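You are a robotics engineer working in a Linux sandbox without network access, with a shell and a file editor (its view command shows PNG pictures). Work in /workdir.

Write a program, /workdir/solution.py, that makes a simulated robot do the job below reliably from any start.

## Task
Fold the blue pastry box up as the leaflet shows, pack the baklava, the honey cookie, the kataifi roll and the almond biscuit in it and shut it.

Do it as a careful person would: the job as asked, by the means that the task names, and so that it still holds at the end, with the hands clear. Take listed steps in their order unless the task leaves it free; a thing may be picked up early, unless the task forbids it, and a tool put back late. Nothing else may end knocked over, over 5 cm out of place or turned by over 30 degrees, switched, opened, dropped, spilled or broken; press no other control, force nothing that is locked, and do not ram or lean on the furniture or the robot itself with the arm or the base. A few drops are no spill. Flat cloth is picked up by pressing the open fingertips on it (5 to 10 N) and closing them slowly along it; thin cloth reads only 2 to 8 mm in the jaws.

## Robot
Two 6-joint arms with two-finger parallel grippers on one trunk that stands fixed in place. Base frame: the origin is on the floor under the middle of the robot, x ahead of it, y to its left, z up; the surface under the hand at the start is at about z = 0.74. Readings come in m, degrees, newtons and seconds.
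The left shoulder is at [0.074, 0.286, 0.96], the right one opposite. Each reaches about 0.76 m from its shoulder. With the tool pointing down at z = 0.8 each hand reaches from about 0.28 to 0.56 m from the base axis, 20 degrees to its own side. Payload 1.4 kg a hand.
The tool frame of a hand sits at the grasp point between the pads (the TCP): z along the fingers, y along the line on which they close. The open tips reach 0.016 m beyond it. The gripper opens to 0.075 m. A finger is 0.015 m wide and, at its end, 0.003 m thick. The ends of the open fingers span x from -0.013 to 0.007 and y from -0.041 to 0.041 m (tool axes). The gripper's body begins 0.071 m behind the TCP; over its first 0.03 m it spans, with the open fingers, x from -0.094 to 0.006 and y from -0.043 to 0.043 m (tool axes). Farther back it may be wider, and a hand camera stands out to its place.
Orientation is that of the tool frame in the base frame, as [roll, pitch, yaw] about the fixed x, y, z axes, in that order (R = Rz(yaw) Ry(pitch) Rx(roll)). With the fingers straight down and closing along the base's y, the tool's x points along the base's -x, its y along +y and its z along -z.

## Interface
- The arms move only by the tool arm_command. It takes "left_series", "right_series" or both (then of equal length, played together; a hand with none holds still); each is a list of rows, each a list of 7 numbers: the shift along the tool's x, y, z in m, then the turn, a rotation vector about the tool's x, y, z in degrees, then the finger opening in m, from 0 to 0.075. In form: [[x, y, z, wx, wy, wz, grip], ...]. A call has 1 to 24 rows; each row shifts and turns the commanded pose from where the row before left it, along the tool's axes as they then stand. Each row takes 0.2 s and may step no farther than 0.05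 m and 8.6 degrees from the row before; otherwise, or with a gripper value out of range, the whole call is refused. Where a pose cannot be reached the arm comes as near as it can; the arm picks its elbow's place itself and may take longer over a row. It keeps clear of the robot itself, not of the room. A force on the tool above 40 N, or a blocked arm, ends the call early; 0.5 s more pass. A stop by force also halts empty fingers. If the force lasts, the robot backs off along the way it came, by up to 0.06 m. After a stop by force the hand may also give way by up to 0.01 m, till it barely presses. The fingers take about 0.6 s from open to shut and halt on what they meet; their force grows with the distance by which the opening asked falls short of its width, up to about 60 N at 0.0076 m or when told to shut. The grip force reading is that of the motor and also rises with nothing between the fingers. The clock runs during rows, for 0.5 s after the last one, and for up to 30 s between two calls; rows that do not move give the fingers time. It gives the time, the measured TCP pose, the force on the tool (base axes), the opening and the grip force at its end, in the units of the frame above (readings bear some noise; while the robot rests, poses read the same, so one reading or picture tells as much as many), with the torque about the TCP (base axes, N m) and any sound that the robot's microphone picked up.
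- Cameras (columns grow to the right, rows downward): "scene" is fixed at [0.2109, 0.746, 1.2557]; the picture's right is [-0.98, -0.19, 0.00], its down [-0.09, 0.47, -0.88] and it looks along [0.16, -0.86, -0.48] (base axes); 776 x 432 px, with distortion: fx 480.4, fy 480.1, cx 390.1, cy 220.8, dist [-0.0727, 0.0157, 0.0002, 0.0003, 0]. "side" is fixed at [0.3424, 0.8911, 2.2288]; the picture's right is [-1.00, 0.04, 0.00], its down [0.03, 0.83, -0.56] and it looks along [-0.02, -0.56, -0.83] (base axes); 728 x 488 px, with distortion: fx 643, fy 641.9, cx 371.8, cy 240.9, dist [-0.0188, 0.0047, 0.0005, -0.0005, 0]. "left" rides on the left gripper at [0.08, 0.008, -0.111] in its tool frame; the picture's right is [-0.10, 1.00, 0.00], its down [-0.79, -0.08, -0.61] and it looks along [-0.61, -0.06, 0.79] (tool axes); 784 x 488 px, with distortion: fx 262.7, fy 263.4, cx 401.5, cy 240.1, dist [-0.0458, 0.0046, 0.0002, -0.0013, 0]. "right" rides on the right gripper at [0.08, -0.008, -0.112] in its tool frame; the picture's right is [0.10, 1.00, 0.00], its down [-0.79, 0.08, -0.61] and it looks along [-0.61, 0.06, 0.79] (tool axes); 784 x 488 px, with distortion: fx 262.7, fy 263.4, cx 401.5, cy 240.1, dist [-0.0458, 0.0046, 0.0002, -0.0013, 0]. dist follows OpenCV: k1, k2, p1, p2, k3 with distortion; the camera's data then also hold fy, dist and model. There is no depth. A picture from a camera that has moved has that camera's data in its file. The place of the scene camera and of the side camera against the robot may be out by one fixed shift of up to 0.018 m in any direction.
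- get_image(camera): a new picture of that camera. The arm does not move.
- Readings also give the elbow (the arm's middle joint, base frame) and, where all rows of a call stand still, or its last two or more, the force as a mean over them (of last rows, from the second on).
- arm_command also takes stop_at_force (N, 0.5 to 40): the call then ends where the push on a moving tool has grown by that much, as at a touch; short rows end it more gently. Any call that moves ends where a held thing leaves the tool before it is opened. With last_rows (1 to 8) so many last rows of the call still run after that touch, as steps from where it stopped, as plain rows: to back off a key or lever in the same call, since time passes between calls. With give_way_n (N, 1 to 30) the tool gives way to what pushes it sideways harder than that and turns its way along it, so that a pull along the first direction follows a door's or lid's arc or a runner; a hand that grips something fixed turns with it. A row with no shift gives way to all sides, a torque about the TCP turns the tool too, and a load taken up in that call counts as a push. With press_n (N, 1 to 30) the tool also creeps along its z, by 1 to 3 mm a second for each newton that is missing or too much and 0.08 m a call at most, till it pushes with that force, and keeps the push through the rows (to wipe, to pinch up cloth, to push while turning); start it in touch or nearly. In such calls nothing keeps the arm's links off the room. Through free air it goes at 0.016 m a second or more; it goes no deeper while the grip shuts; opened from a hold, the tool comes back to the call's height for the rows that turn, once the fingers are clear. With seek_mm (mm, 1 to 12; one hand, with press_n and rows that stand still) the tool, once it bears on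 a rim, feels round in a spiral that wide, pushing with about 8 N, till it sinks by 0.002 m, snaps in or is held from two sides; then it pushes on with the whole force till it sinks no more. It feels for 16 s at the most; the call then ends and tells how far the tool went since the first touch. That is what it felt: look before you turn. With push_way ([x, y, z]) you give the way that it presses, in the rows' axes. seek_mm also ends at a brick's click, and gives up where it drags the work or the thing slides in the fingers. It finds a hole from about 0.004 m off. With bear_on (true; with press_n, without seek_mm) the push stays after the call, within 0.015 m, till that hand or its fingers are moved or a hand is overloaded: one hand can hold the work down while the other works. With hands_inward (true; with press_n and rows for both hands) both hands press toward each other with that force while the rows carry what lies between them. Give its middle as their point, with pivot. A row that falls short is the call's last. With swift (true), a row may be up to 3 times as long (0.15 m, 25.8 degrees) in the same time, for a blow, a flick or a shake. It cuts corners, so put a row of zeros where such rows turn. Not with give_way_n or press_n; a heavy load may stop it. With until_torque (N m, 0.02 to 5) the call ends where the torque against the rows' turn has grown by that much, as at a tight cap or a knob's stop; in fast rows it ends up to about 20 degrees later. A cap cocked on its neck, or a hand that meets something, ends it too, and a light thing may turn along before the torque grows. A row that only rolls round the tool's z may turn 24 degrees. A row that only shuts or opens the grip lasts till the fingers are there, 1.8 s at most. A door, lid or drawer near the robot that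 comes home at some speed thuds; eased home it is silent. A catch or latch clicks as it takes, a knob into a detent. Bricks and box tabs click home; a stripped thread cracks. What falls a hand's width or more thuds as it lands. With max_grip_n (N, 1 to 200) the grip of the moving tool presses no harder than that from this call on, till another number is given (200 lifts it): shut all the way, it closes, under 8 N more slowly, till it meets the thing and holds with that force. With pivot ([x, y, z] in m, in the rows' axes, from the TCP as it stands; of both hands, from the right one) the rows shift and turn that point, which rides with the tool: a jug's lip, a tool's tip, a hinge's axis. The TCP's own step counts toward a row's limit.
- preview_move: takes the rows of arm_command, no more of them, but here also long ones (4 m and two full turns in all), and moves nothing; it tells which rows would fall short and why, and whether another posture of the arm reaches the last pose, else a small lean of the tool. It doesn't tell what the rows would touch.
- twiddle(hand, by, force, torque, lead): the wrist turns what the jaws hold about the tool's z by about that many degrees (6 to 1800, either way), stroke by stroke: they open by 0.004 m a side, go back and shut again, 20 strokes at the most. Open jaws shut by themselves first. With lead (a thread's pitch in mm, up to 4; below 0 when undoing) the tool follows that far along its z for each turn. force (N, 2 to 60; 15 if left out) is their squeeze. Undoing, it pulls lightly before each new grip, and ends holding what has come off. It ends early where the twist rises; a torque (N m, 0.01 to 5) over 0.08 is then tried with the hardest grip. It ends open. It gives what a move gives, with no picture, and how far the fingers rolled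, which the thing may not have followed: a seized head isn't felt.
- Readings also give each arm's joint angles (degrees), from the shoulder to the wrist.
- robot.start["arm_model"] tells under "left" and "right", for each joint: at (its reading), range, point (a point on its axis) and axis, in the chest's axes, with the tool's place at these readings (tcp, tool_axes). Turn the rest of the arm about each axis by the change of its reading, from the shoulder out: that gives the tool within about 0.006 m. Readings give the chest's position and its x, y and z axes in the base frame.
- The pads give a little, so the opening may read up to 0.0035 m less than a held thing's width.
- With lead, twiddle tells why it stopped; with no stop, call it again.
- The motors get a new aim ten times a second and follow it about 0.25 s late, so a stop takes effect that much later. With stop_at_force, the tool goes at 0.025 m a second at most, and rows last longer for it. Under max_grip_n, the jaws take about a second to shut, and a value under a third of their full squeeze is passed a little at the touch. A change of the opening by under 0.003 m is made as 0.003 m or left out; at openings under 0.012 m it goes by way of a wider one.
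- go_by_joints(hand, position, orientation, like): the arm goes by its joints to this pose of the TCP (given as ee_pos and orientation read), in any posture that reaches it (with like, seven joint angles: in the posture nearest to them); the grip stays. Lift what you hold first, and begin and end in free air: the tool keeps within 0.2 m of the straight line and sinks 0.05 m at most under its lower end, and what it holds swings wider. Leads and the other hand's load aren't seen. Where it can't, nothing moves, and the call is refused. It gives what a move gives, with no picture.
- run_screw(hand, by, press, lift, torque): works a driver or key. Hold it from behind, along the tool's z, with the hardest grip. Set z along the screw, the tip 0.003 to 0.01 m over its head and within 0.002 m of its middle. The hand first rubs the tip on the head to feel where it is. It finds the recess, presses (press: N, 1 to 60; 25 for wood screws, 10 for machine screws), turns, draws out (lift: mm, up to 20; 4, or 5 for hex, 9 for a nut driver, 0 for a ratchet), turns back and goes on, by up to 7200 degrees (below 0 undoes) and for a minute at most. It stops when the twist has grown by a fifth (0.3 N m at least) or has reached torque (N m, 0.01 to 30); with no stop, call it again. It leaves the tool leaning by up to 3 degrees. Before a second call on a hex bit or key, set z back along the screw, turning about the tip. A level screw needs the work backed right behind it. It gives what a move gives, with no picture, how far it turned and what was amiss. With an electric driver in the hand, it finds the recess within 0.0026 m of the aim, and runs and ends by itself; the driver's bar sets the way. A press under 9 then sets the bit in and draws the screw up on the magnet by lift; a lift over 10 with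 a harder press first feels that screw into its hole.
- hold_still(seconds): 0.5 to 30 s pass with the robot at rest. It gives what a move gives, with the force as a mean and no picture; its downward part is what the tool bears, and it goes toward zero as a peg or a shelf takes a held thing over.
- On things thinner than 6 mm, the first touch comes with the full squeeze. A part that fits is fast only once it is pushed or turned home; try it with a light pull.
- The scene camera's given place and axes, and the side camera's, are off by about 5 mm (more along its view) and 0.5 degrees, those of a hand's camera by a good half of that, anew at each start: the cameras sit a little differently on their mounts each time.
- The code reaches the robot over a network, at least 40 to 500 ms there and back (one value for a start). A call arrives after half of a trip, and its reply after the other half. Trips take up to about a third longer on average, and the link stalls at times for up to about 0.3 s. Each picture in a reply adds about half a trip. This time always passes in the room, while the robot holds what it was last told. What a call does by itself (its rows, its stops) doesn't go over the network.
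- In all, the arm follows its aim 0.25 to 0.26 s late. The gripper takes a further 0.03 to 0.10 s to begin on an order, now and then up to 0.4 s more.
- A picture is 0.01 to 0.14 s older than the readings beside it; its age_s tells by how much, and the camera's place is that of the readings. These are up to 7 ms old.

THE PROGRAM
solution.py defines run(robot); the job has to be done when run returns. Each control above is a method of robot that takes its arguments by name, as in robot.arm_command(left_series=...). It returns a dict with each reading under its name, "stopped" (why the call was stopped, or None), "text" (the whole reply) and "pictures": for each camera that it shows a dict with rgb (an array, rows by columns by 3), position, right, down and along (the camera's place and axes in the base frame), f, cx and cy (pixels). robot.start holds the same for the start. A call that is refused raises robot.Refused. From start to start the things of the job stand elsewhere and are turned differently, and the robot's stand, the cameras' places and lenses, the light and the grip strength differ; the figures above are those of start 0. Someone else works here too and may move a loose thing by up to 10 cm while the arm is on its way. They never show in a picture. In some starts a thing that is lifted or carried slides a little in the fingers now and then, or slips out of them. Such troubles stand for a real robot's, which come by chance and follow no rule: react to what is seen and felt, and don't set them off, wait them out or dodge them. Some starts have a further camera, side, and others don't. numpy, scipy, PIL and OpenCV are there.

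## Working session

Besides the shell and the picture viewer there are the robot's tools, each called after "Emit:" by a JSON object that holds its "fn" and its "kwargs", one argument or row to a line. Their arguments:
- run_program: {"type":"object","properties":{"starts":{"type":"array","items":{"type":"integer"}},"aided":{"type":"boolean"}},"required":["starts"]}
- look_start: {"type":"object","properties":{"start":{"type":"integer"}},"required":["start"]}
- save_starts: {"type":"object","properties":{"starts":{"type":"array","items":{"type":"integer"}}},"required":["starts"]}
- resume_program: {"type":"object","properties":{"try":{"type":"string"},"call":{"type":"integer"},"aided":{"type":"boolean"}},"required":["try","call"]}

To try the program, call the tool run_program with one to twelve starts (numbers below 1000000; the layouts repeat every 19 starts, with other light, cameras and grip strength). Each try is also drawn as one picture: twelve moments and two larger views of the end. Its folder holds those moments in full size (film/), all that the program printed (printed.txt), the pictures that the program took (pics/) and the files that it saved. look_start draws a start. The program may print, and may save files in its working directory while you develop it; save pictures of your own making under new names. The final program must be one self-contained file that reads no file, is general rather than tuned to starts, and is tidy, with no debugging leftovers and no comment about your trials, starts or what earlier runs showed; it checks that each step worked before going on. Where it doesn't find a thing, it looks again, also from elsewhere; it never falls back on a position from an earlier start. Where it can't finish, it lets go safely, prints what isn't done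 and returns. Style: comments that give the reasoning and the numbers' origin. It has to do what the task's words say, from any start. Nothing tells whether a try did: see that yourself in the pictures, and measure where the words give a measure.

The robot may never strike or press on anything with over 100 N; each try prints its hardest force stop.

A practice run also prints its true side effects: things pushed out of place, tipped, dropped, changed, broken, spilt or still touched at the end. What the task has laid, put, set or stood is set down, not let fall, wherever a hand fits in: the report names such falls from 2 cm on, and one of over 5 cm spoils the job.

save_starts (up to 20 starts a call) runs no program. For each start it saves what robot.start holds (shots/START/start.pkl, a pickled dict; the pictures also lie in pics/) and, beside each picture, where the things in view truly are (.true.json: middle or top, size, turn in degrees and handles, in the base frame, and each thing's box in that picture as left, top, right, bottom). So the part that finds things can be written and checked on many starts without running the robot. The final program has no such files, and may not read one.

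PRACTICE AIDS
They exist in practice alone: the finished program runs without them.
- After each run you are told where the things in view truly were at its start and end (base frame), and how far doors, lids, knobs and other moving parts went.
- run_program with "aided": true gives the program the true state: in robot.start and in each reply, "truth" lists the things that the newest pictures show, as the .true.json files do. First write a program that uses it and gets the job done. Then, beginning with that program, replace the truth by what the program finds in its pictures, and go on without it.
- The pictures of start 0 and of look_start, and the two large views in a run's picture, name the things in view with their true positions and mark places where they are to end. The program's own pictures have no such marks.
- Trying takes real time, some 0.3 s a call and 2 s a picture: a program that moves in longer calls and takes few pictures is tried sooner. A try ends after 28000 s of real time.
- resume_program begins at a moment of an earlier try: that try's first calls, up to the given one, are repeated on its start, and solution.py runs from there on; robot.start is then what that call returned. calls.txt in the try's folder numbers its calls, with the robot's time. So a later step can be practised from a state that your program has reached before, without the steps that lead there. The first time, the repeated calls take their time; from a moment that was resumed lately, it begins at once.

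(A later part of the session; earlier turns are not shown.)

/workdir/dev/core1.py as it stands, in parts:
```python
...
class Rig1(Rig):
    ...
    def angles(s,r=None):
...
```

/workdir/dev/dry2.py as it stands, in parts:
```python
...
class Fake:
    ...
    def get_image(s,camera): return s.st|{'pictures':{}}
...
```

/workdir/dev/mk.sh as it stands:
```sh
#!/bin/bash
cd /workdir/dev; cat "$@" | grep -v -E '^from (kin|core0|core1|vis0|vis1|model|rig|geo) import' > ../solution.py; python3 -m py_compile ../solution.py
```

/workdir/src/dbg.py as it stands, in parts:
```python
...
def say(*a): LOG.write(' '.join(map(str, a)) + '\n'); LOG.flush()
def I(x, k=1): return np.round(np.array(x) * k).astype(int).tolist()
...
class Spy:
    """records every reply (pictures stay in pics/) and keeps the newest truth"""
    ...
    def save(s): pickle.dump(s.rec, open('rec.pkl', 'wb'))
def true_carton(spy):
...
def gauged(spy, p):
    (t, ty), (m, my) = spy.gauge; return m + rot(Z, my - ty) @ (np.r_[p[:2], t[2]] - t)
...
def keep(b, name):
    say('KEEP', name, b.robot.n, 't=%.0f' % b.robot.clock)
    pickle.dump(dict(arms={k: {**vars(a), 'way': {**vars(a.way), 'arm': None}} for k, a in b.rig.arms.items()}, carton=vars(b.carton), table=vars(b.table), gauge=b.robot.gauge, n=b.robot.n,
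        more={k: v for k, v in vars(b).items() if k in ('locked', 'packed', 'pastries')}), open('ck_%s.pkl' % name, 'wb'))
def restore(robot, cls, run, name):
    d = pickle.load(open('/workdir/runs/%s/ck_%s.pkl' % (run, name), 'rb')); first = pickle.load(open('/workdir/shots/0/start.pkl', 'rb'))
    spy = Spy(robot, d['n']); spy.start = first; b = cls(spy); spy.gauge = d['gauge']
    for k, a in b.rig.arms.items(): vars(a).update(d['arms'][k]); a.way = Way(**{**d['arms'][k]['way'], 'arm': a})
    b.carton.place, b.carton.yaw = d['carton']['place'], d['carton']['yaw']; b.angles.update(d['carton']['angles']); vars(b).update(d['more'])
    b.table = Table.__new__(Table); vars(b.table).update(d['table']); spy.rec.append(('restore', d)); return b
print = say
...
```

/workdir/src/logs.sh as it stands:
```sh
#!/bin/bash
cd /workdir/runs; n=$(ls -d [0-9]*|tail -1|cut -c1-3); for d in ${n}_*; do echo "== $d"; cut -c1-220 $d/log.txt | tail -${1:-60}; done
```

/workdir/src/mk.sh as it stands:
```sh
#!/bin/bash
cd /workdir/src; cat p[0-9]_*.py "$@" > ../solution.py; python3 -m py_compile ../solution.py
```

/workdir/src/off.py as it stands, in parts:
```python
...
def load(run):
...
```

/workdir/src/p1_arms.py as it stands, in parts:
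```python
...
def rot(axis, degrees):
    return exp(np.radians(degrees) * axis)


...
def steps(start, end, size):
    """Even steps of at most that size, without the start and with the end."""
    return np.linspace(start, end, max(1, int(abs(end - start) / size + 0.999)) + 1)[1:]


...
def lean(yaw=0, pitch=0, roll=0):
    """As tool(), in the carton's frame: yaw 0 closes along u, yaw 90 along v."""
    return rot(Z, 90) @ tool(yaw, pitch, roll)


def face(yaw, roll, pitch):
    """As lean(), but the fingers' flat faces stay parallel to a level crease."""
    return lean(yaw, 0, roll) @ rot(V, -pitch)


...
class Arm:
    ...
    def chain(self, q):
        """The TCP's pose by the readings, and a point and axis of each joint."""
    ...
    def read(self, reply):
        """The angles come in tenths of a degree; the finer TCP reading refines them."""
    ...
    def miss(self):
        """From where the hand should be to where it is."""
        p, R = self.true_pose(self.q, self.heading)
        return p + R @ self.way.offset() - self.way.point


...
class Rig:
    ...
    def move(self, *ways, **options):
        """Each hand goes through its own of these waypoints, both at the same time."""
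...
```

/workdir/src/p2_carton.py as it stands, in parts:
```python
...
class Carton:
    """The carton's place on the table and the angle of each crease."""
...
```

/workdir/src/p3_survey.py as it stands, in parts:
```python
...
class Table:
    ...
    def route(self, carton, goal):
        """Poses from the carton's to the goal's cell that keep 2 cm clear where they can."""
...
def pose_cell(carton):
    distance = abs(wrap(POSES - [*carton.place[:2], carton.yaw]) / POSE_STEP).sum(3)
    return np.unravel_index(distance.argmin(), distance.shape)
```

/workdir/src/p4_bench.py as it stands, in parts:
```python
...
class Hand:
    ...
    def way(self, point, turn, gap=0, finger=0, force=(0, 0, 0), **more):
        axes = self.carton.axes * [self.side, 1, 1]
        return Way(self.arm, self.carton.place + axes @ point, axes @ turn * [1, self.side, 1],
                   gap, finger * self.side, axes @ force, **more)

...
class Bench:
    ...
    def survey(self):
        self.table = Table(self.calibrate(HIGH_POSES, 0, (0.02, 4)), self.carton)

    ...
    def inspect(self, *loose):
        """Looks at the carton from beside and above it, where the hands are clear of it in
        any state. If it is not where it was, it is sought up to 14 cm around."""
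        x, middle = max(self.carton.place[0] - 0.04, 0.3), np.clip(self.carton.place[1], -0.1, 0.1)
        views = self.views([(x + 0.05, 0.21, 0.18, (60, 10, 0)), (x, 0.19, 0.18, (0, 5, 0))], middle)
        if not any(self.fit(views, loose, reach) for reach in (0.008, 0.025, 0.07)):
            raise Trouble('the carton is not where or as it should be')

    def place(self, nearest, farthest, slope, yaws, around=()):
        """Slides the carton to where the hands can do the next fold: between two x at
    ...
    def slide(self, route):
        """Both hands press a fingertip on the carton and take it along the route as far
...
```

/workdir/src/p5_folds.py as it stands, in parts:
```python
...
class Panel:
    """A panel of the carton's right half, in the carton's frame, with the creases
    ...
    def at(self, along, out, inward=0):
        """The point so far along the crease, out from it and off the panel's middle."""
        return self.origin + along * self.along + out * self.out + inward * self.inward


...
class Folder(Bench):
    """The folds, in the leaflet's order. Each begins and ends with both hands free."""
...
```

```bash
cd /workdir; cat dev/prim.py | cut -c1-260
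```

```text
def hold(d,k,u,v,N=13,ypr=(90,40,0),g=0,top=0.03):
    H=lambda z,F=0,n=1: d.way(k,(u,v,z),ypr,g,0,(0,0,-F),n=n)
    return [H(top),H(0.010),H(0.002,n=2),H(0.002,N)]
def unhold(d,k,up=0.03): return [d.here(k),d.here(k,(0,0,up))]
class Flap:
    """a flap seen along its hinge: o the hinge point, out the flat flap's direction, yaw the hand's, sg the outer finger"""
    def __init__(s,d,k,o,out,length,g=0.04):
        s.d,s.k,s.o,s.out,s.L,s.g=d,k,np.array([*o,0.0008]),np.array([*out,0.]),length,g
        s.yaw,s.sg=(0,-1) if out[0] else (90,1)
    def at(s,a,r,roll,pitch=5,fr=0,fn=0,g=None,n=1,dz=0,ang=None):
        c,sn=cs(a); e=s.out*c+[0,0,sn]
        return s.d.way(s.k,s.o+r*e+[0,0,dz],(s.yaw,pitch,-s.sg*roll),s.g if g is None else g,s.sg,-fr*e-[0,0,fn],n=n,ang=ang)
    def plant(s,pitch=5):
        P=lambda z,fn=0,n=1: s.at(0,s.L+0.003,5,pitch,0,fn,n=n,dz=z-0.0008)
        return [P(0.025),P(0.007),P(0,n=2),P(0,4)]
    def pick(s,pitch=5,push=6,bite=5):
        r=s.L-0.002; P=lambda a,fr,fn=0,n=1: s.at(a,r,5,pitch,fr,fn,n=n,dz=-0.0008)
        return [P(0,push,3,4),P(0,bite,1.5),P(0,bite),P(6,bite),P(16,bite),P(26,bite),P(34,bite),P(38,1)]
    def under(s,pitch=5,roll=30,top=50):
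        L=s.L
        return [s.at(36,L+0.008,8,pitch),s.at(20,L+0.013,20,pitch),s.at(3,L+0.01,roll,pitch),s.at(2,L+0.002,roll,pitch),s.at(3,L-0.005,roll,pitch)]+[s.at(a,L-0.009,roll,pitch,1) for a in steps(-2,top,11)]
def ear_way(d,k,sv,th,ph,pitch,g,a=0.030,b=0.022,sg=-1,F=(0,0,0),n=1):
    c,s=cs(th); nn=np.array([0,sv*c,s]); m=np.array([0,-sv*s,c]); c,s=cs(ph); e=np.array([c,0,0])+s*m; o=np.array([s,0,0])-c*m
    c,s=cs(th-sv*pitch); z=-e*c-nn*s; R=np.array([np.cross(-o,z),-o,z]).T
    pre=('r' if k>0 else 'l')+('be' if sv>0 else 'fe')
    return d.way(k,np.array([0.0983,sv*0.0535,0.0008])+b*nn+a*e+0.0008*o*(-sg),R,g,sg,F,off=(-0.002,0,0.007),n=n,ang={'bw' if sv>0 else 'fw':th,pre:ph})
def back_wall_0(d):
    f=Flap(d,1,(0.0983,0.078),(1,0),0.049)
    d.move(-1,[d.way(-1,(0.12,0.0,0.12),(90,40,0))]+hold(d,-1,0.05,-0.002),1,[d.way(1,(0.16,0.073,0.1),(0,5,5),0.04,-1)]+f.plant(),tag='plant')
    d.move(1,f.pick()+f.under(top=58),tag='under')
def back_wall_1(d,t0=0,t1=50,rest=24,G=0.0006,b=0.028,a=0.026,p0=-6,ph=60):
    def E(th,ph=ph,g=G,n=1,**k): return ear_way(d,1,1,th,ph,p0+th-t0,g,**{'a':a,'b':b}|k,n=n)
    d.move(1,[E(t0,g=0.04),E(t0,g=0.012,n=3),E(t0,n=2)],tag='pinch')
    d.move(1,[E(th) for th in steps(t0,t1,8)],tag='raise'); d.snap('scene'); d.wait(2)
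    d.move(1,[E(th) for th in steps(t1,rest,8)]+[E(rest,45,0.04,n=3)],tag='ease'); d.ang.update(bw=rest,rbe=30)
def wall_pt(sv,th,u,b,t=0):
    """point on a long wall at angle th: b up the wall, t off its mid-plane to the inside"""
    c,s=cs(th); return np.array([u,sv*(0.0535+b*c-t*s),0.0008+b*s+t*c])
def face(yaw,roll,pitch):
    """the fingers' flat faces rolled about the level line they contain, then the hand leant within that plane"""
    return T0(yaw,0,roll)@rot('y',-pitch)
def seesaw(d,th=41,tilt=16,u=0.058):
    P=lambda a,t=0.001,n=1: d.way(-1,wall_pt(1,a,0.05,0.04,t),(90,38,-8),n=n)
    Fr=lambda v,z,n=1,F=0: d.way(1,(u,v,z),face(90,-45,35),0.075,1,F=(0,F,F),n=n)
    d.move(-1,unhold(d,-1,0.04)+[P(th,0.025),P(th,0.006)],1,[d.way(1,(0.15,0.0,0.10),(45,25,10),0.05),d.way(1,(0.10,-0.10,0.07),(90,25,-20),0.075,1),Fr(-0.112,0.03),Fr(-0.112,0.004)],tag='over')
    d.move(-1,[P(a) for a in steps(th,th-tilt,4)],tag='tilt')
    d.move(1,[Fr(-0.078,0.003,4)],tag='in')
    d.move(-1,[P(a) for a in steps(th-tilt,th+4,7)]+[P(th,0.012),d.way(-1,(0.055,0.015,0.02),(90,35,0))],tag='down')
    d.move(-1,[d.way(-1,(0.055,0.015,0.002),(90,35,0),n=4),d.way(-1,(0.055,0.015,0.002),(90,35,0),F=(0,0,-20))],1,[d.here(1,n=2),Fr(-0.078,0.003,4,0.8)],tag='hold'); d.snap('scene')
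def front_over(d,u=0.058,peak=153,hold=6,k=0.075):
    def P(a,f=1,r=None):
        r=r or np.interp(a,[0,45,100],[0.025,0.032,0.036]); th=max(a,24+0.47*a); c,s=cs(max(a,45))
        F=f*(0.02+k*np.radians(th))/max(r,np.interp(a,[35,50],[0.048,0.03]))
        return d.way(1,wall_pt(-1,a,u,r,-0.001),face(90,np.interp(a,[50,100,170],[-45,-25,-15]),35),np.interp(a,[90,150],[0.075,0.03]),1,F=np.array([0,s,c])*F,ang={'fw':th})
    where(d); d.move(1,[P(a) for a in steps(8,120,9)],tag='up'); where(d)
    d.move(1,[P(a) for a in steps(120,peak,8)],tag='over'); d.wait(hold); d.show('right')
    d.move(1,[P(a,max(0,a-100)/(peak-100)) for a in steps(peak,65,14)],tag='back')
def front_ear(d,k,hold=4,a=0.037,z=0.010,p0=-55,peak=173):
    def P(ph,f=1,dz=0,n=1):
        c,s=cs(ph); o=np.array([s,-c,0]); p=np.array([0.0983+a*c+np.interp(ph,[-55,0],[0.018,0]),-0.0535+a*s,z+dz])+o*np.interp(ph,[0,90,180],[0.005,0.004,0.005])
        ypr=[np.interp(ph,[-55,0,30,60,90,120,150,175],x) for x in((45,15,0,-10,0,15,25,30),(28,31,33,28,15,2,-5,-10),(5,25,28,30,30,30,30,30))]
        return d.way(k,p,ypr,F=-o*f*(0.2+max(ph,0)/100),n=n,ang={'rl'[k<0]+'fe':max(ph,0)})
    d.move(k,[P(p0,0,0.06),P(p0,0)]+[P(ph) for ph in steps(p0,45,13)],tag='ear')
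    d.move(k,[P(ph) for ph in steps(45,110,13)],tag='ear')
    d.move(k,[P(ph) for ph in steps(110,peak,13)],tag='ear'); d.wait(hold); d.show(SIDE[k])
    d.move(k,[P(ph,max(0,ph-100)/75) for ph in steps(peak,75,15)]+[P(75,0,0.065)],tag='back'); d.ang['rl'[k<0]+'fe']=95
def back_ear(d,k,th=37,p0=30,hold=4,peak=174,g=0.04):
    def P(ph,f=1,a=None,t=None,b=None,dz=0,n=1):
        a=a or 0.037; b=b or np.interp(ph,[0,60],[0.027,0.012]); t=np.interp(ph,[0,60,100],[0.009,0.004,0.002]) if t is None else t
        c,s=cs(th); w=np.array([0,c,s]); m=np.array([0,-s,c]); c,s=cs(ph); e=np.array([c,0,0])+s*m; o=np.array([s,0,0])-c*m
        p=np.array([0.0983,0.0535,0.0008])+b*w+a*e+t*o+[0,0,dz]; p[2]=max(p[2],0.003)
        return d.way(k,p,(0,20,np.interp(ph,[60,120],[30,15])),g,-1,F=-o*f*(0.2+ph/100),n=n,ang={'rl'[k<0]+'be':max(ph,p0)})
    d.move(k,[P(p0,0,0.062,dz=0.05),P(p0-5,0,0.062,dz=0.008),P(p0-5,0,0.06,n=2),P(p0-5,0,0.04,n=3)]+[P(ph) for ph in steps(p0-5,90,12)],tag='ear')
    d.move(k,[P(ph) for ph in steps(90,peak,12)],tag='ear'); d.wait(hold); d.show(SIDE[k])
    d.move(k,[P(ph,max(0,ph-100)/75) for ph in steps(peak,70,15)]+[P(70,0,dz=0.05)],tag='back'); d.ang['rl'[k<0]+'be']=95
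def swap(d,k):
    """hand k takes over holding the floor, the other lets go"""
    d.move(k,[d.way(k,(0.10,0.0,0.09),(90,33,0))]+hold(d,k,0.06,0.004,13,(90,35,0),top=0.07),tag='hold')
    d.move(-k,unhold(d,-k,0.07)+[d.way(-k,(0.11,-0.05,0.10),(70,30,-10))],tag='swap')
def straddle(d,k,g=0.045,v=0.011,N=12,top=None):
    S=lambda z,F=0,n=1: d.way(k,(0.0983,v,z),(0,40,0),g,0,(0,0,-F),n=n)
    return [S(0.075),S(0.01),S(0.002,n=2),S(0.002,N)] if top is None else [S(0.002,N,n=top)]
def raise_back(d,k,t0,t1,p0,G=0.0006,a=0.022,b=0.028,top=0.04):
    def E(th,g=G,n=1,up=0): return ear_way(d,k,1,th,90,p0+th-t0,g,a=a,b=b,sg=0,n=n)
    w=E(t0,0.04); d.move(k,[w.but(p=w.p+[0,0,top]),E(t0,0.04,2),E(t0,0.012,3),E(t0,n=2)],tag='pinch')
    d.move(k,[E(th) for th in steps(t0,t1,7)],tag='raise')
    return E
def nudge(d,k,to=96,u=0.06):
    P=lambda a,dz=0,F=0,n=1: d.way(k,wall_pt(-1,a,u,0.04,-0.004)+[0,0,dz],(90,30,-20),F=(0,F,0),n=n)
    d.move(k,[P(55,0.05),P(55),P(to,0,0.5,5),P(to,0,0.5)],tag='nudge'); d.move(k,[P(70,n=2),P(70,0.05)],tag='off')
def end_pt(be,ps,r,t=0):
    """point r along the inner wall, t off its outer face, with the outer wall at be and the two top creases bent by ps in all"""
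    D=lambda a:np.array([cs(a)[0],0,cs(a)[1]])
    return np.array([0.1005,0,0.0008])+0.0503*D(be)+0.0048*D(be+ps/2)+r*D(be+ps)+(t+0.0008)*D(be+ps-90)
def end_ang(k,be,ps): p='rl'[k<0]; return {p+'ow':be,p+'wt':ps/2,p+'iw':ps/2}
def end_curl(d,k,v=-0.012):
    f=Flap(d,k,(0.1556,v),(1,0),0.0485)
    d.move(k,[d.way(k,(0.207,v,0.09),(0,10,5),0.04,-1)]+f.plant(8),tag='plant')
    d.move(k,f.pick(8)[:3]+[f.at(a,0.0465,roll,p,5,dz=-0.001) for a,roll,p in((5,5,8),(13,9,9),(21,15,11),(27,21,13))],tag='pick')
    U=lambda u,z,F,n=1: d.way(k,(u,v,z),(0,18,30),0.04,-1,F=(-F,0,0),n=n)
    d.move(k,[U(0.196,0.020,3),U(0.190,0.012,2.5,3)],tag='under')
    def P(be,ps,r=0.036,t=0.002,f=1):
        a=be+ps; c,s=cs(a+90); return d.way(k,end_pt(be,ps,r,t)+[0,v,0],(0,np.interp(a,[0,80],[20,30]),30),0.04,-1,F=np.array([c,0,s])*f,ang=end_ang(k,be,ps))
    d.move(k,[P(5,28,t=0.009),P(14,30,t=0.005),P(24,32),P(35,34)],tag='curl')
    d.move(k,[P(be,36) for be in steps(35,90,11)]+[P(90,48,0.033),P(90,62,0.03)],tag='curl'); d.wait(1)
    d.move(k,[P(80,40,f=0),P(60,30,f=0),P(40,22,f=0)],tag='ease')
def end_shut(d,k,v=-0.006,p=33):
    def S(be,ps,r,roll,F=1.5,t=0.002,n=1,g=None):
        I=end_pt(be,ps,r,t); c,s=cs(be); nn=np.array([s,0,-c]); c,s=cs(roll); y=np.array([c,0,-s])
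        g=g or (0.0012-(I-[0.1005,0,0.0008])@nn)/(y@nn); c,s=cs(be+ps+90)
        return d.way(k,I+[0,v,0],face(0,roll,p),g,1,F=(F*c*(c<0),0,F*s),n=n,ang=end_ang(k,be,ps))
    d.move(k,[d.way(k,(0.178,v,0.088),face(0,30,p),0.04,-1),d.way(k,(0.165,v,0.105),face(0,30,p),0.02,1),d.way(k,(0.185,v,0.10),face(0,35,p),0.01,1),S(46,18,0.034,38,0,0.016,g=0.01)],tag='out')
    d.move(k,[S(52,20,0.032,38,0,g=0.02),S(70,28,0.031,38,0.5,g=0.04,n=2),S(88,38,0.03,38,0.5,g=0.055,n=2),S(90,60,0.03,36,1,g=0.058,n=2),S(90,80,0.031,34,1.5,g=0.052,n=2)],tag='stand')
    d.move(k,[S(90,98,0.034,27,2),S(90,115,0.037,15,2),S(90,135,0.040,3,2),S(90,152,0.042,0,t=0.001,F=0.5,n=2),S(90,162,0.042,0,t=0.001,F=0)],tag='over')
    C=lambda g,z=0.011,F=0,n=1: d.way(k,(0.0981,v,z),(0,p,0),g,F=(0,0,-F),n=n)
    d.move(k,[C(0.008),C(0),C(0,n=2)],tag='shut')
    d.move(k,[C(0,n=2),C(0,0.008,6,3),C(0,0.002,10,4)],tag='click',max_grip_n=6)
    d.ang.update(end_ang(k,90,180))
def end_hold(d,k,v=-0.006,p=33):
    C=lambda u,g,z,F=0,n=1: d.way(k,(u,v,z),face(0,-3,p),g,1,F=(0,0,-F),n=n)
    return [d.here(k,g=0.016,n=2),C(0.088,0.02,0.018,n=2),C(0.048,0.065,0.018,n=3),C(0.048,0.065,0.009),C(0.048,0.065,0.002,n=2),C(0.048,0.065,0.002,16)]
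def leave_clamp(d,k): return [d.here(k,F=(0,0,-2),g=0.02),d.here(k,g=0.035,n=2),d.here(k,(0,-0.02,0.06)),d.way(k,(0.16,-0.01,0.09),(0,25,5),0.04,-1)]
EU=np.array([1.,0,0]); LIDH=np.array([0,0.0535,0.0507])
def lid_axes(la): c,s=cs(la); return np.array([0,-s,c]),np.array([0,-c,-s])
def wing_way(d,k,la,ph,g,r=0.027,sl=0.062,p=48,n=1):
    es,en=lid_axes(la); c,s=cs(ph); ew=EU*c+en*s; eo=EU*s-en*c; c,s=cs(p); z=-ew*s-es*c
    return d.way(k,LIDH+0.0925*EU+sl*es+r*ew,np.array([np.cross(-eo,z),-eo,z]).T,g,0,off=(-0.002,0,0.007),n=n,ang={'l':la,'rl'[k<0]+'lw':ph})
def wing_turn(d,k,la=0,peak=106):
    E=lambda ph,g=0.0006,**a: wing_way(d,k,la,ph,g,**a)
    d.move(k,[E(0,0.04,r=0.075,sl=0.08),E(0,0.04),E(0,0.012,n=3),E(0,n=2)],tag='pinch')
    d.move(k,[E(ph) for ph in steps(0,peak,8)],tag='turn'); d.wait(1)
    d.move(k,[E(ph) for ph in steps(peak,65,8)]+[E(65,0.03,n=3),E(65,0.03,r=0.065,sl=0.07)],tag='ease')
def wing_pinch(d,k,la=0,sl=0.055,p=50):
    es,en=lid_axes(la)
    def P(a,nn,back,ph,F=0,n=1):
        return d.way(k,LIDH+(0.0925+a)*EU+sl*es+nn*en,face(90,-la,p),nn+back,1,F=-EU*F,off=(-0.002,0,0.015),n=n,ang={'rl'[k<0]+'lw':ph})
    d.move(k,[P(0.06,0.035,0.015,60),P(0.035,0.025,0.018,60),P(0.012,0.025,0.016,65),P(0,0.025,0.012,90,1),P(-0.013,0.025,0.007,118,1),P(-0.022,0.022,0.003,135,0.5),P(-0.027,0.012,0.002,155,n=2),P(-0.028,0.004,0.001,172,n=2)],tag='press'); d.wait(2); d.show(SI
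    d.move(k,[P(-0.024,0.022,0.006,135,n=2),P(-0.01,0.028,0.012,110),P(0.03,0.028,0.016,95)],tag='off')
def front_hold(d,k,u=0.047,N=14):
    C=lambda z,g,F=0,n=1: d.way(k,(u,-0.0535,z),(90,35,0),g,0,(0,0,-F),n=n)
    return [C(0.075,0.03),C(0.01,0.03),C(0.002,0.03,n=2),C(0.002,0.03,N)]
def tuck_way(d,k,la,ta,g,u=0.03,r=0.024,p=22,n=1):
    es,en=lid_axes(la)
    return d.way(k,LIDH+u*EU+0.1045*es+r*lid_axes(la+ta)[0],face(90,-la-ta,p),g,0,off=(-0.002,0,0.007),n=n,ang={'l':la,'tf':ta})
def tuck_turn(d,k,la=0,back=-65,lean=50):
    E=lambda la,ta,g=0.0006,**a: tuck_way(d,k,la,ta,g,**a)
    d.move(k,[E(la,10,0.05,r=0.07),E(la,10,0.05),E(la,10,0.012,n=3),E(la,10,n=2)],tag='pinch')
    d.move(k,[E(la+(back-la)*t,10+(lean-back-10)*t) for t in steps(0,1,0.1)],tag='turn'); d.wait(2)
    d.move(k,[E(back+28*t,lean-back-50*t) for t in steps(0,1,0.2)]+[E(back+28,lean-back-50,0.04,n=3),E(back+28,lean-back-50,0.04,r=0.07)],tag='ease')
PAD=(-0.002,0,0.007)
def lean(yaw,pitch,roll=0): return tool(yaw,0,roll)@rot('y',-pitch)
def feasible(d,h,ws):
    a=d.arm[h]; q=a.qd; m=99
    for w in d.path(h,ws):
        q,e=a.true_ik(w.tcp(),w.R,q)
        if e>1e-3: return -99
        m=min(m,a.kin.margin(q).min())
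    return m
def pack(d,k,name,u):
    h=SIDE[k]; t=d.truth[name]; c=np.r_[t['centre'][:2],0.763]; by=np.degrees(np.arctan2(d.box[1][1,1],d.box[1][0,1])); best=None
    P=lambda p,R,g,n=1: (lambda w:(setattr(w,'n',n),w)[1])(W(p,R,g,off=PAD))
    for p in(35,42):
        for yaw in (t['yaw']-by+90)%180-90+by+np.array([0,180,-180]):
            R=lean(yaw,p); over=d.way(k,(0.13,0,0.10),(0,p,0),0.055,off=PAD)
            mid=P((c+[0,0,0.07]+over.p)/2,lean((yaw+by)/2,p),0.055)
            ws=[over,mid,P(c+[0,0,0.06],R,0.055),P(c+[0,0,0.012],R,0.055),P(c,R,0.055,2)]; m=feasible(d,h,ws)-(p-35)
            if best is None or m>best[0]: best=(m,p,ws)
    m,p,ws=best; d.say('plan',name,m,p)
    d.move(k,ws,tag='reach',max_grip_n=4); d.move(k,[d.here(k,g=0),d.here(k,g=0,n=2)],tag='grip')
    roll=-5*(u>0.04); G=lambda z,g=0,n=1,F=0: d.way(k,(u,0.002,z),face(0,roll,p),g,off=PAD,n=n,F=(0,0,-F))
    d.move(k,[w.but(g=0) for w in ws[-2::-1]]+[G(0.09),G(0.03),G(0.0195,n=3)],tag='carry'); wd=d.last[h+'_gripper_width']
    d.move(k,[G(0.0195,wd+0.007),G(0.0195,wd+0.007,2),G(0.05,wd+0.007,3),G(0.10,wd+0.007)],tag='drop',max_grip_n=200)
    d.snap('side'); t=d.truth[name]; d.say(name,np.round(d.box[1].T@(t['centre']-d.box[0])*1e3),t['yaw']-by,t.get('tilt'))
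def rim_hold(d,k,v=0.0,N=9):
    C=lambda z,F=0,n=1,du=0: d.way(k,(0.0995+du,v,z),face(0,35,30),0.0,0,(0,0,-F),n=n)
    return [C(0.09,du=0.02),C(0.06),C(0.053,n=2),C(0.053,N)]
def lid_pt(la,s,t=0.0008): es,en=lid_axes(la); return LIDH+s*es-t*en
def shut_lid(d,k,l0=-29,u=-0.01,p=30,r0=0.032,lu=44):
    def Fr(la,ta,roll,ml=0.07,f=1,t=0.001,r=r0,n=1,gap=0.003):
        es,en=lid_axes(la+ta); a=0.1045*lid_axes(la)[0]+r*es; mt=np.interp(ta,[55,65,108],[0,0.022,0.072])
        F=np.linalg.solve([[-a[2],a[1]],[-r*es[2],r*es[1]]],[ml,f*mt]); g=((r*es-t*en)@lid_axes(la)[1]+gap)/np.cos(np.radians(la-roll))
        return d.way(k,LIDH+a-t*en+[u,0,0],face(90,-roll,p),g,1,F=(0,*F),n=n,ang={'l':la,'tf':ta})
    def A(la,s,roll,g=0.075,F=1.0,t=0.0008,n=1,dz=0,ta=61):
        return d.way(k,lid_pt(la,s,t)+[u,0,dz],face(90,-roll,p),g,-1,F=lid_axes(la)[1]*F,n=n,ang={'l':la,'tf':ta})
    d.move(k,[A(l0,0.095,5,F=0,t=0.022,dz=0.05),A(l0,0.095,5,F=0,t=0.022)],tag='behind')
    d.move(k,[A(la,0.09,np.interp(la,[0,lu],[5,-18]),F=0.9) for la in steps(l0,lu,9)]+[A(lu,0.09,-18,0.043,0.9,n=4),A(lu,0.09,-18,0.043,0.9)],tag='swing',max_grip_n=10); d.snap('side')
    d.move(k,[Fr(lu,ta,np.interp(ta,[61,115],[-4,20])) for ta in steps(55,115,9)],tag='tuck'); d.snap('side')
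    d.move(k,[Fr(la,115,np.interp(la,[lu,66],[20,32]),gap=0.001,f=0.2) for la in steps(lu,62,6)],tag='swing'); d.snap('side')
    d.move(k,[Fr(66,115,32,gap=0.001,f=0.2),Fr(71,112,28,gap=0.001,r=0.028,f=0.2)],tag='enter'); d.snap('side')
    d.move(k,[A(73,0.078,8,0.036,ta=105,n=3),A(82,0.078,0,0.05,1.5,ta=95,n=3),A(90,0.078,0,0.05,2,ta=90,n=2),A(90,0.078,0,0.05,5,ta=90,n=2)],tag='press'); d.wait(3); d.snap('side')
    d.move(k,[A(90,0.078,0,0.05,0,ta=90),A(90,0.078,0,0.05,0,ta=90,dz=0.05,n=3)],tag='off'); d.snap('side')
```

```bash
cd /workdir/src; cat > t10.py <<'E'
exec(open('/workdir/src/off.py').read())
for run,a,b in(('080_start18',104,110),('080_start6',165,171),('080_start4',15,30)):
    rec=[r for r in pickle.load(open('/workdir/runs/%s/rec.pkl'%run,'rb')) if r[0]!='fit']
    for i in range(a,min(b,len(rec))):
        n,r=rec[i]
        if n=='get_image':continue
        print(run,i,n,r['right_ee_pos'],r['right_orientation'],r['right_contact_force'],r['right_joint angles'],r['left_ee_pos'],r['left_contact_force'])
        if r['stopped'] or 'reach' in r['text']: print('   ',r['text'][:500].split('\n')[:3], r['stopped'])
E
python3 t10.py; cat ../runs/080_start18/printed.txt | head -20
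```

```text
080_start18 105 arm_command [0.2855, -0.0612, 0.778] [-130.9, 26.3, -65.5] [-0.3, -0.5, 2.0] [57.3, 28.7, 0.0, 163.7, -65.8, 99.5, -49.8] [0.4647, 0.0585, 0.7775] [-3.0, 0.8, 0.6]
080_start18 106 arm_command [0.2854, -0.0613, 0.7778] [-131.0, 26.3, -65.5] [0.2, -0.3, 3.2] [57.3, 28.7, 0.0, 163.7, -65.8, 99.5, -49.9] [0.4747, 0.0574, 0.765] [-3.1, 0.1, 2.2]
080_start18 107 arm_command [0.2883, -0.0614, 0.7768] [-133.1, 28.6, -62.4] [-0.6, -1.5, 2.1] [52.8, 27.7, 0.0, 163.9, -64.7, 90.9, -52.6] [0.4745, 0.0573, 0.7651] [0.4, -0.4, 0.5]
    ['clock: 130.7', 'left_ee_pos: [0.4745, 0.0573, 0.7651]', 'left_orientation: [175.9, 35.2, 90.7]'] stopped in row 4 (right hand): the force on the tool passed its limit at 47 N (the readings are from after the stop); the commanded pose is now the measured one
080_start18 108 arm_command [0.288, -0.0613, 0.7768] [-133.1, 28.6, -62.4] [-1.1, -1.2, 3.0] [52.9, 27.7, 0.0, 163.9, -64.7, 90.9, -52.6] [0.4744, 0.0572, 0.7651] [-0.5, 0.6, -0.9]
080_start18 109 arm_command [0.2911, -0.06, 0.8655] [-132.7, 28.1, -62.6] [0.5, -0.4, -2.3] [53.0, -6.1, 0.0, 159.6, -26.7, 91.7, -52.8] [0.4765, 0.0601, 0.8595] [-1.9, -0.3, -2.0]
080_start6 166 arm_command [0.2962, -0.0616, 0.7812] [-129.9, 24.1, -62.8] [1.4, -0.7, 3.0] [55.0, 28.4, 0.0, 162.9, -65.1, 97.3, -54.5] [0.4731, 0.0503, 0.7929] [-3.0, -0.2, 0.2]
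080_start6 167 arm_command [0.296, -0.0617, 0.7808] [-129.9, 24.0, -62.8] [0.6, 0.0, 1.8] [55.0, 28.5, 0.0, 162.9, -65.2, 97.3, -54.5] [0.4811, 0.0499, 0.7773] [-2.0, 0.5, 1.4]
080_start6 168 arm_command [0.2988, -0.0615, 0.7794] [-132.1, 27.2, -59.9] [-0.7, -0.7, 2.0] [50.3, 27.3, 0.0, 162.9, -63.7, 88.2, -56.6] [0.4809, 0.0494, 0.7777] [0.1, 0.7, 0.4]
    ['clock: 270.1', 'left_ee_pos: [0.4809, 0.0494, 0.7777]', 'left_orientation: [168.8, 39.1, 86.7]'] stopped in row 4 (right hand): the force on the tool passed its limit at 44 N (the readings are from after the stop); the commanded pose is now the measured one
080_start6 169 arm_command [0.2987, -0.0615, 0.7794] [-132.1, 27.2, -59.9] [-0.5, -1.0, 3.6] [50.3, 27.3, 0.0, 162.9, -63.6, 88.3, -56.6] [0.481, 0.0495, 0.7777] [0.2, 0.8, 0.2]
080_start6 170 arm_command [0.3013, -0.0607, 0.8678] [-131.8, 26.7, -60.1] [0.3, -0.9, -2.5] [50.4, -5.4, 0.0, 158.8, -26.9, 88.9, -56.8] [0.4802, 0.0517, 0.875] [-1.7, -0.2, -1.3]
080_start4 16 arm_command [0.3144, -0.4413, 0.8825] [179.0, 5.6, 178.4] [-2.0, 1.1, 0.1] [-27.2, 12.3, 0.0, 112.9, 50.2, 86.7, -25.6] [0.4424, 0.3113, 0.8953] [-2.6, -0.5, 0.1]
080_start4 19 arm_command [0.3081, -0.4409, 0.8084] [176.0, 32.6, -149.9] [0.8, -0.9, -0.9] [-40.3, 13.0, 0.0, 133.8, 25.4, 58.0, -69.3] [0.4343, 0.3109, 0.8279] [-0.2, 1.2, 1.0]
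080_start4 22 arm_command [0.2748, -0.38, 0.8827] [179.7, 5.6, 178.6] [-1.4, -0.6, -1.9] [-18.6, -0.8, 0.0, 127.4, 48.2, 88.0, -17.2] [0.4187, 0.391, 0.8955] [-3.7, -1.5, -0.5]
080_start4 25 arm_command [0.271, -0.3778, 0.8145] [176.5, 28.8, -159.3] [-0.9, 0.7, 0.9] [-30.1, -5.0, 0.0, 151.4, 17.3, 65.7, -48.1] [0.4134, 0.3908, 0.8316] [2.4, 0.5, -0.4]
    ['clock: 18.2', 'left_ee_pos: [0.4134, 0.3908, 0.8316]', 'left_orientation: [-179.3, 41.3, -167.1]'] None
```

View /workdir/runs/080_start18/film/10_128s.png

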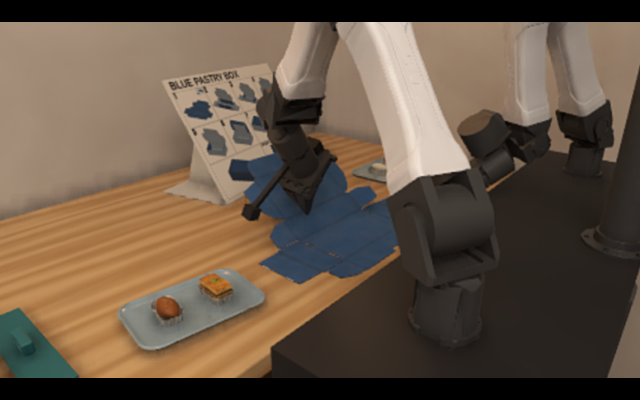

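```bash
cd /workdir/src; cat > x4.py <<'E'
def jl(b,a,tag=''):
    say(tag,b.robot.n,'aim',np.round(np.degrees(a.aim),1),'q-aim',np.round(np.degrees(a.q-a.aim),1),'miss',I(a.miss(),1e3),'F',a.force)
def run(robot):
    b=restore(robot,Folder,'080_start18','1'); self=b
    try:
        say(np.degrees(b.right.arm.limits).round(1).tolist())
        self.place(0.39, 0.44, 0.002, (-3, 35))
        right, left, back = self.right, self.left, self.angles['back']
        def on_back(angle, off=0.001):
            return left.way(Panel('back', angle).at(0.05, 0.04, off), lean(90, 38, -8))
        def before(v, z=0.003, push=0, rows=1):
            return right.way((0.058, v, z), face(90, -45, 35), 0.075, 1, (0, push, push), rows=rows)
        self.move(left.way((0.1, 0, 0.1), lean(90, 35)), on_back(back, 0.025), on_back(back, 0.006),
                  right.way((0.15, -0.02, 0.11), lean(45, 25, 10), 0.05),
                  right.way((0.1, -0.1, 0.07), lean(90, 25, -20), 0.075, 1), before(-0.112, 0.03))
        jl(b,right.arm); self.move(before(-0.112, 0.004)); jl(b,right.arm)
        self.move(*[on_back(angle) for angle in steps(back, back - 16, 4)])
        say(right.arm.chain(right.arm.q)[2])
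        for v in(-0.104,-0.096,-0.088,-0.08):
            try: self.move(before(v))
            finally:
                jl(b,right.arm)
                for c in('side','scene'): b.robot.get_image(camera=c)
    except Exception: say(traceback.format_exc()[-500:])
    finally: b.robot.save()
E
./mk.sh dbg.py x4.py
```

```text
(no output)
```

Emit:
{"fn": "resume_program", "kwargs": {
  "try": "080_start18",
  "call": 95,
  "aided": true
}}

```text
start 18: the program ran to its end; ended at 133 s after 21 calls; force stops 1, the hardest at 48 N; side effects: sweet box front is still touched; picture: runs/081_start18/film.png
truly, at the start (base frame, m): blue pastry box middle [0.408, -0.043, 0.741], turned -97.0 degrees; baklava middle [0.404, 0.317, 0.759], turned -5.0 degrees; blue pastry box inside top [0.412, -0.043, 0.742], turned -97.0 degrees; honey cookie middle [0.416, 0.392, 0.759], turned -12.0 degrees; kataifi roll middle [0.54, -0.393, 0.759], turned -2.0 degrees; almond biscuit middle [0.536, -0.318, 0.759], turned 5.0 degrees; blue pastry box right front ear middle [0.316, -0.153, 0.741], turned to -0.0 degrees (shut 90.0, open 0.0); blue pastry box right outer wall middle [0.392, -0.168, 0.741], turned to 0.0 degrees (shut 90.0, open 0.0); blue pastry box front wall middle [0.331, -0.033, 0.741], turned to 0.0 degrees (shut 90.0, open 0.0); blue pastry box right wall top middle [0.388, -0.195, 0.741], turned to 0.0 degrees (shut 90.0, open 0.0); blue pastry box left front ear middle [0.348, 0.088, 0.741], turned to -0.0 degrees (shut 90.0, open 0.0); blue pastry box right inner wall middle [0.385, -0.221, 0.741], turned to 0.0 degrees (shut 90.0, open 0.0); blue pastry box right back ear middle [0.469, -0.173, 0.741], turned to 0.0 degrees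 (shut 90.0, open 0.0); blue pastry box left outer wall middle [0.424, 0.082, 0.741], turned to 0.0 degrees (shut 90.0, open 0.0); blue pastry box left wall top middle [0.428, 0.109, 0.741], turned to 0.0 degrees (shut 90.0, open 0.0); blue pastry box back wall middle [0.486, -0.053, 0.741], turned to -0.0 degrees (shut 90.0, open 0.0)
truly, at the end (base frame, m): blue pastry box middle [0.389, 0.003, 0.763], turned -91.0 degrees; baklava middle [0.404, 0.317, 0.759], turned -5.0 degrees; blue pastry box inside top [0.393, 0.003, 0.762], turned -91.0 degrees; honey cookie middle [0.416, 0.392, 0.759], turned -12.0 degrees; kataifi roll middle [0.54, -0.393, 0.759], turned -2.0 degrees; almond biscuit middle [0.536, -0.318, 0.759], turned 5.0 degrees; blue pastry box back wall middle [0.462, 0.002, 0.746], turned to 36.5 degrees (shut 90.0, open 0.0); blue pastry box right front ear middle [0.318, -0.118, 0.795], turned to 0.0 degrees (shut 90.0, open 0.0); blue pastry box left back ear middle [0.462, 0.124, 0.746], turned to 0.1 degrees (shut 90.0, open 0.0); blue pastry box front wall middle [0.318, 0.004, 0.796], turned to 0.1 degrees (shut 90.0, open 0.0); blue pastry box lid middle [0.538, 0.001, 0.762], turned to -0.7 degrees (shut 90.0, open 0.0); blue pastry box left lid wing middle [0.542, 0.112, 0.762], turned to 0.1 degrees (shut 90.0, open 0.0); blue pastry box left outer wall middle [0.391, 0.129, 0.763], turned to 0.4 degrees (shut 90.0, open 0.0); blue pastry box right outer wall middle [0.388, -0.123, 0.763], turned to 0.6 degrees (shut 90.0, open 0.0); blue pastry box left wall top middle [0.391, 0.156, 0.764], turned to -0.1 degrees (shut 90.0, open 0.0); blue pastry box right wall top middle [0.387, -0.15, 0.764], turned to -0.1 degrees (shut 90.0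, open 0.0)
truly, parts that move: blue pastry box right front ear turns from 90 (shut) to 0 (open) degrees: -0 at the start, -0 to -0 on the way, 0 at the end; blue pastry box right outer wall turns from 90 (shut) to 0 (open) degrees: 0 at the start, 0 to 0.6 on the way, 0.6 at the end; blue pastry box front wall turns from 90 (shut) to 0 (open) degrees: 0 at the start, 0 to 0.2 on the way, 0.1 at the end; blue pastry box right wall top turns from 90 (shut) to 0 (open) degrees: 0 at the start, -0.1 to 0 on the way, -0.1 at the end; blue pastry box left front ear turns from 90 (shut) to 0 (open) degrees: -0 at the start, -0 to 0.1 on the way, 0.1 at the end; blue pastry box right inner wall turns from 90 (shut) to 0 (open) degrees: 0 at the start, 0 to 0.1 on the way, 0.1 at the end; blue pastry box right back ear turns from 90 (shut) to 0 (open) degrees: 0 at the start, 0 to 59.7 on the way, 32.5 at the end; blue pastry box left outer wall turns from 90 (shut) to 0 (open) degrees: 0 at the start, 0 to 0.4 on the way, 0.4 at the end
```

```bash
cd /workdir/src; ./logs.sh; ls ../runs/081*/pics | tail
```

```text
== 081_start18
[[-148.0, 173.0], [-88.0, 118.0], [2.0, 175.0], [-88.0, 88.0], [2.0, 178.0], [-118.0, 118.0]]
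 slid 2 to [390, 0] 0.0 goal [390, 0, 0]
 look4 104 m762/15 at [395, -5] -1.6 err [0, 0] 0.2  ba38 rbe32/32
 105 aim [ 57.3  17.3 164.1 -54.7  99.7 -50.2] q-aim [ 0.2  0.4  0.2 -0.1  0.1  0.4] miss [-2, -1, -2] F [0.1 0.1 2.9]
 106 aim [ 57.3  28.5 163.8 -65.5  99.8 -50.3] q-aim [ 0.5  0.3  0.3 -0.1  0.9 -0.1] miss [-2, -3, -2] F [-6.7 -5.4 15.2]
[[ 0.0604 -0.2999  0.9191]
 [ 0.0711 -0.2829  0.96  ]
 [ 0.1388 -0.1753  1.1914]
 [ 0.1406 -0.1723  0.9391]
 [ 0.1847 -0.1022  0.9258]
 [ 0.1923 -0.1025  0.8734]]
 108 aim [ 55.5  29.1 162.8 -65.3  98.3 -51.4] q-aim [ 1.1 -0.2  1.6 -0.9  0.3 -0. ] miss [-10, -2, -1] F [-13.8  -6.9  18.4]
 111 aim [ 53.6  29.2 161.8 -64.6  96.9 -52.4] q-aim [ 1.3 -0.8  2.6 -1.2 -1.2  0.4] miss [-17, -3, -1] F [-20.9 -11.4  25.9]
  STOP 114 stopped in row 1 (right hand): the force on the tool passed its limit at 48 N (the readings are from after the
 114 aim [ 54.5  27.8 164.7 -65.5  94.3 -51.9] q-aim [0. 0. 0. 0. 0. 0.] miss [0, 0, 0] F [-0.5 -0.9  1. ]
nt call last):
  File "solution.py", line 1437, in run
    try: self.move(before(v))
         ~~~~~~~~~^^^^^^^^^^^
  File "solution.py", line 307, in move
    done += self.play(paths, done, count, options)
            ~~~~~~~~~^^^^^^^^^^^^^^^^^^^^^^^^^^^^^
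  File "solution.py", line 331, in play
    return self.resume(paths, index) - first
           ~~~~~~~~~~~^^^^^^^^^^^^^^
  File "solution.py", line 344, in resume
    raise Trouble('a move was stopped')
<run_path>.Trouble: a move was stopped

131_scene.json
131_scene.png
133_side.json
133_side.png
134_scene.json
134_scene.png
136_side.json
136_side.png
137_scene.json
137_scene.png
```

```bash
cd /workdir/src; cat > x5.py <<'E'
def stepwise(b):
    mv=b.rig.move
    def move(*ways,**o):
        per=[[w for w in ways if w.arm is a] for a in b.rig.arms.values()]
        if len(per[0])<7 or not any(w.force.any() for w in ways): return mv(*ways,**o)
        for i in range(0,len(per[0]),2):
            mv(*per[0][i:i+2],*per[1][i:i+2]); b.robot.get_image(camera='scene'); T=true_carton(b.robot); (t,ty),(m,my)=b.robot.gauge
            P=gauged(b.robot,T.place); A=rot(Z,T.yaw-ty+my-90)
            say(i,I(P[:2],1e3),round(T.yaw-ty+my),*['| uv %s miss %s F %s ff %s'%(I(((a.way.point+a.miss()-P)@A)[:2],1e3),I(a.miss(),1e3),I(a.force),I(-a.way.force)) for a in b.rig.arms.values()])
    b.move=move
def run(robot):
    spy=Spy(robot); b=Folder(spy)
    try:
        b.survey(); keep(b,'s'); stepwise(b)
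        goal=pose_cell(Carton((0.34,0,0),0))
        for i in range(2): b.slide(b.table.route(b.carton,goal)); b.inspect()
    except Exception: say(traceback.format_exc()[-500:])
    finally: spy.save()
E
./mk.sh dbg.py x5.py
```

```text
(no output)
```

Emit:
{"fn": "run_program", "kwargs": {
  "starts": [6],
  "aided": true
}}

```text
start 6: the program ran to its end; ended at 43 s after 42 calls; force stops 0; side effects: none; picture: runs/082_start6/film.png
truly, at the start (base frame, m): blue pastry box middle [0.348, 0.141, 0.741], turned 113.0 degrees; baklava middle [0.407, 0.396, 0.759], turned 42.0 degrees; blue pastry box inside top [0.344, 0.14, 0.742], turned 113.0 degrees; honey cookie middle [0.36, 0.456, 0.759], turned 35.0 degrees; kataifi roll middle [0.497, -0.289, 0.759], turned 119.0 degrees; almond biscuit middle [0.434, -0.332, 0.759], turned 126.0 degrees; blue pastry box right front ear middle [0.371, 0.283, 0.741], turned to -0.0 degrees (shut 90.0, open 0.0); blue pastry box right outer wall middle [0.298, 0.257, 0.741], turned to 0.0 degrees (shut 90.0, open 0.0); blue pastry box right wall top middle [0.288, 0.282, 0.741], turned to 0.0 degrees (shut 90.0, open 0.0); blue pastry box right inner wall middle [0.277, 0.307, 0.741], turned to 0.0 degrees (shut 90.0, open 0.0); blue pastry box front wall middle [0.42, 0.172, 0.741], turned to 0.0 degrees (shut 90.0, open 0.0); blue pastry box right back ear middle [0.229, 0.222, 0.741], turned to 0.0 degrees (shut 90.0, open 0.0); blue pastry box back wall middle [0.276, 0.11, 0.741], turned to -0.0 degrees (shut 90.0, open 0.0); oblong sweet dish middle [0.383, 0.426, 0.745], turned 38.0 degrees; blue pastry box right lid wing middle [0.159, 0.181, 0.741], turned to 0.0 degrees (shut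 90.0, open 0.0); blue pastry box lid middle [0.205, 0.08, 0.741], turned to -0.0 degrees (shut 90.0, open 0.0)
truly, at the end (base frame, m): blue pastry box middle [0.333, 0.097, 0.741], turned 125.0 degrees; baklava middle [0.407, 0.396, 0.759], turned 42.0 degrees; blue pastry box inside top [0.33, 0.095, 0.742], turned 125.0 degrees; honey cookie middle [0.36, 0.456, 0.759], turned 35.0 degrees; kataifi roll middle [0.497, -0.289, 0.759], turned 119.0 degrees; almond biscuit middle [0.434, -0.332, 0.759], turned 126.0 degrees; blue pastry box right front ear middle [0.327, 0.241, 0.741], turned to 0.1 degrees (shut 90.0, open 0.0); blue pastry box right outer wall middle [0.261, 0.201, 0.741], turned to 0.0 degrees (shut 90.0, open 0.0); blue pastry box right wall top middle [0.246, 0.223, 0.741], turned to 0.0 degrees (shut 90.0, open 0.0); blue pastry box right inner wall middle [0.23, 0.245, 0.741], turned to 0.0 degrees (shut 90.0, open 0.0); blue pastry box left lid wing middle [0.266, -0.084, 0.741], turned to 0.2 degrees (shut 90.0, open 0.0); blue pastry box front wall middle [0.397, 0.142, 0.741], turned to 0.1 degrees (shut 90.0, open 0.0); blue pastry box left back ear middle [0.339, -0.046, 0.741], turned to 0.3 degrees (shut 90.0, open 0.0); blue pastry box right back ear middle [0.2, 0.153, 0.741], turned to 0.0 degrees (shut 90.0, open 0.0); blue pastry box back wall middle [0.268, 0.053, 0.741], turned to -0.0 degrees (shut 90.0, open 0.0); blue pastry box left inner wall middle [0.435, -0.051, 0.741], turned to -0.0 degrees (shut 90.0, open 0.0)
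truly, parts that move: blue pastry box right front ear turns from 90 (shut) to 0 (open) degrees: -0 at the start, -0 to 0.1 on the way, 0.1 at the end; blue pastry box right outer wall turns from 90 (shut) to 0 (open) degrees: 0 at the start, 0 to 0.1 on the way, 0 at the end; blue pastry box right wall top turns from 90 (shut) to 0 (open) degrees: 0 at the start, 0 to 0 on the way, 0 at the end; blue pastry box right inner wall turns from 90 (shut) to 0 (open) degrees: 0 at the start, 0 to 0 on the way, 0 at the end; blue pastry box front wall turns from 90 (shut) to 0 (open) degrees: 0 at the start, 0 to 0.1 on the way, 0.1 at the end; blue pastry box right back ear turns from 90 (shut) to 0 (open) degrees: 0 at the start, 0 to 0 on the way, 0 at the end; blue pastry box back wall turns from 90 (shut) to 0 (open) degrees: -0 at the start, -0 to -0 on the way, -0 at the end; blue pastry box right lid wing turns from 90 (shut) to 0 (open) degrees: 0 at the start, 0 to 0 on the way, 0 at the end
```

```bash
cd /workdir/src; ./logs.sh
```

```text
== 082_start6
 cal 8 [343, 141, 741] -156.4 ([-5, 0, 1], np.float64(0.4))
KEEP s 15 t=12
0 [343, 141] -156 | uv [-111, 174] miss [-3, -2, 1] F [0, -2, 8] ff [0, 0, 3] | uv [41, -78] miss [-2, 0, -2] F [-1, 1, 4] ff [0, 0, 3]
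2 [345, 127] -149 | uv [-129, 163] miss [-1, 0, 1] F [-5, -1, 4] ff [-2, 2, 3] | uv [40, -74] miss [-4, 0, -1] F [3, 2, 2] ff [2, 2, 3]
4 [334, 109] -144 | uv [-149, 146] miss [-6, 1, -1] F [-4, 1, 3] ff [-2, 1, 3] | uv [40, -74] miss [-8, -1, -1] F [4, 2, 2] ff [2, 2, 3]
6 [327, 101] -144 | uv [-179, 126] miss [-13, 4, -1] F [-6, 2, 5] ff [-2, 1, 3] | uv [37, -67] miss [-4, 2, -1] F [3, 2, 2] ff [2, 2, 3]
8 [328, 99] -145 | uv [-206, 111] miss [-22, 6, -2] F [-6, 2, 5] ff [-2, 1, 3] | uv [32, -44] miss [-2, 1, 0] F [2, 1, 1] ff [1, 2, 3]
10 [329, 97] -145 | uv [-233, 93] miss [-27, 5, -2] F [-5, 2, 5] ff [-2, 1, 3] | uv [26, -22] miss [0, 3, 0] F [2, 1, 1] ff [1, 2, 3]
12 [330, 94] -146 | uv [-255, 71] miss [-29, 2, -3] F [-9, 0, 6] ff [-2, 0, 3] | uv [16, 10] miss [-5, -2, 0] F [2, 0, 0] ff [1, 2, 3]
14 [329, 97] -145 | uv [-263, 60] miss [-43, -14, -3] F [-11, -6, 8] ff [-1, -2, 3] | uv [16, 25] miss [-4, 0, -1] F [4, -2, 2] ff [2, -2, 3]
16 [329, 97] -145 | uv [-264, 60] miss [-42, -14, -2] F [-6, -3, 6] ff [0, 0, 0] | uv [15, 24] miss [-3, -1, 0] F [0, -1, -1] ff [0, 0, 0]
 slid 31 to [350, 20] -85.0 goal [340, 0, 0]
 NOFIT4 42 m48/280 at [350, 20] -85.0 err [21, -77] 59.6  
 NOFIT4 42 m137/90 at [350, 20] -85.0 err [21, -77] 59.6  
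 NOFIT4 42 m74/145 at [350, 20] -85.0 err [21, -77] 59.6  
Traceback (most recent call last):
  File "solution.py", line 1433, in run
    for i in range(2): b.slide(b.table.route(b.carton,goal)); b.inspect()
                                                              ~~~~~~~~~^^
  File "solution.py", line 896, in inspect
    raise Trouble('the carton is not where or as it should be')
<run_path>.Trouble: the carton is not where or as it should be
```

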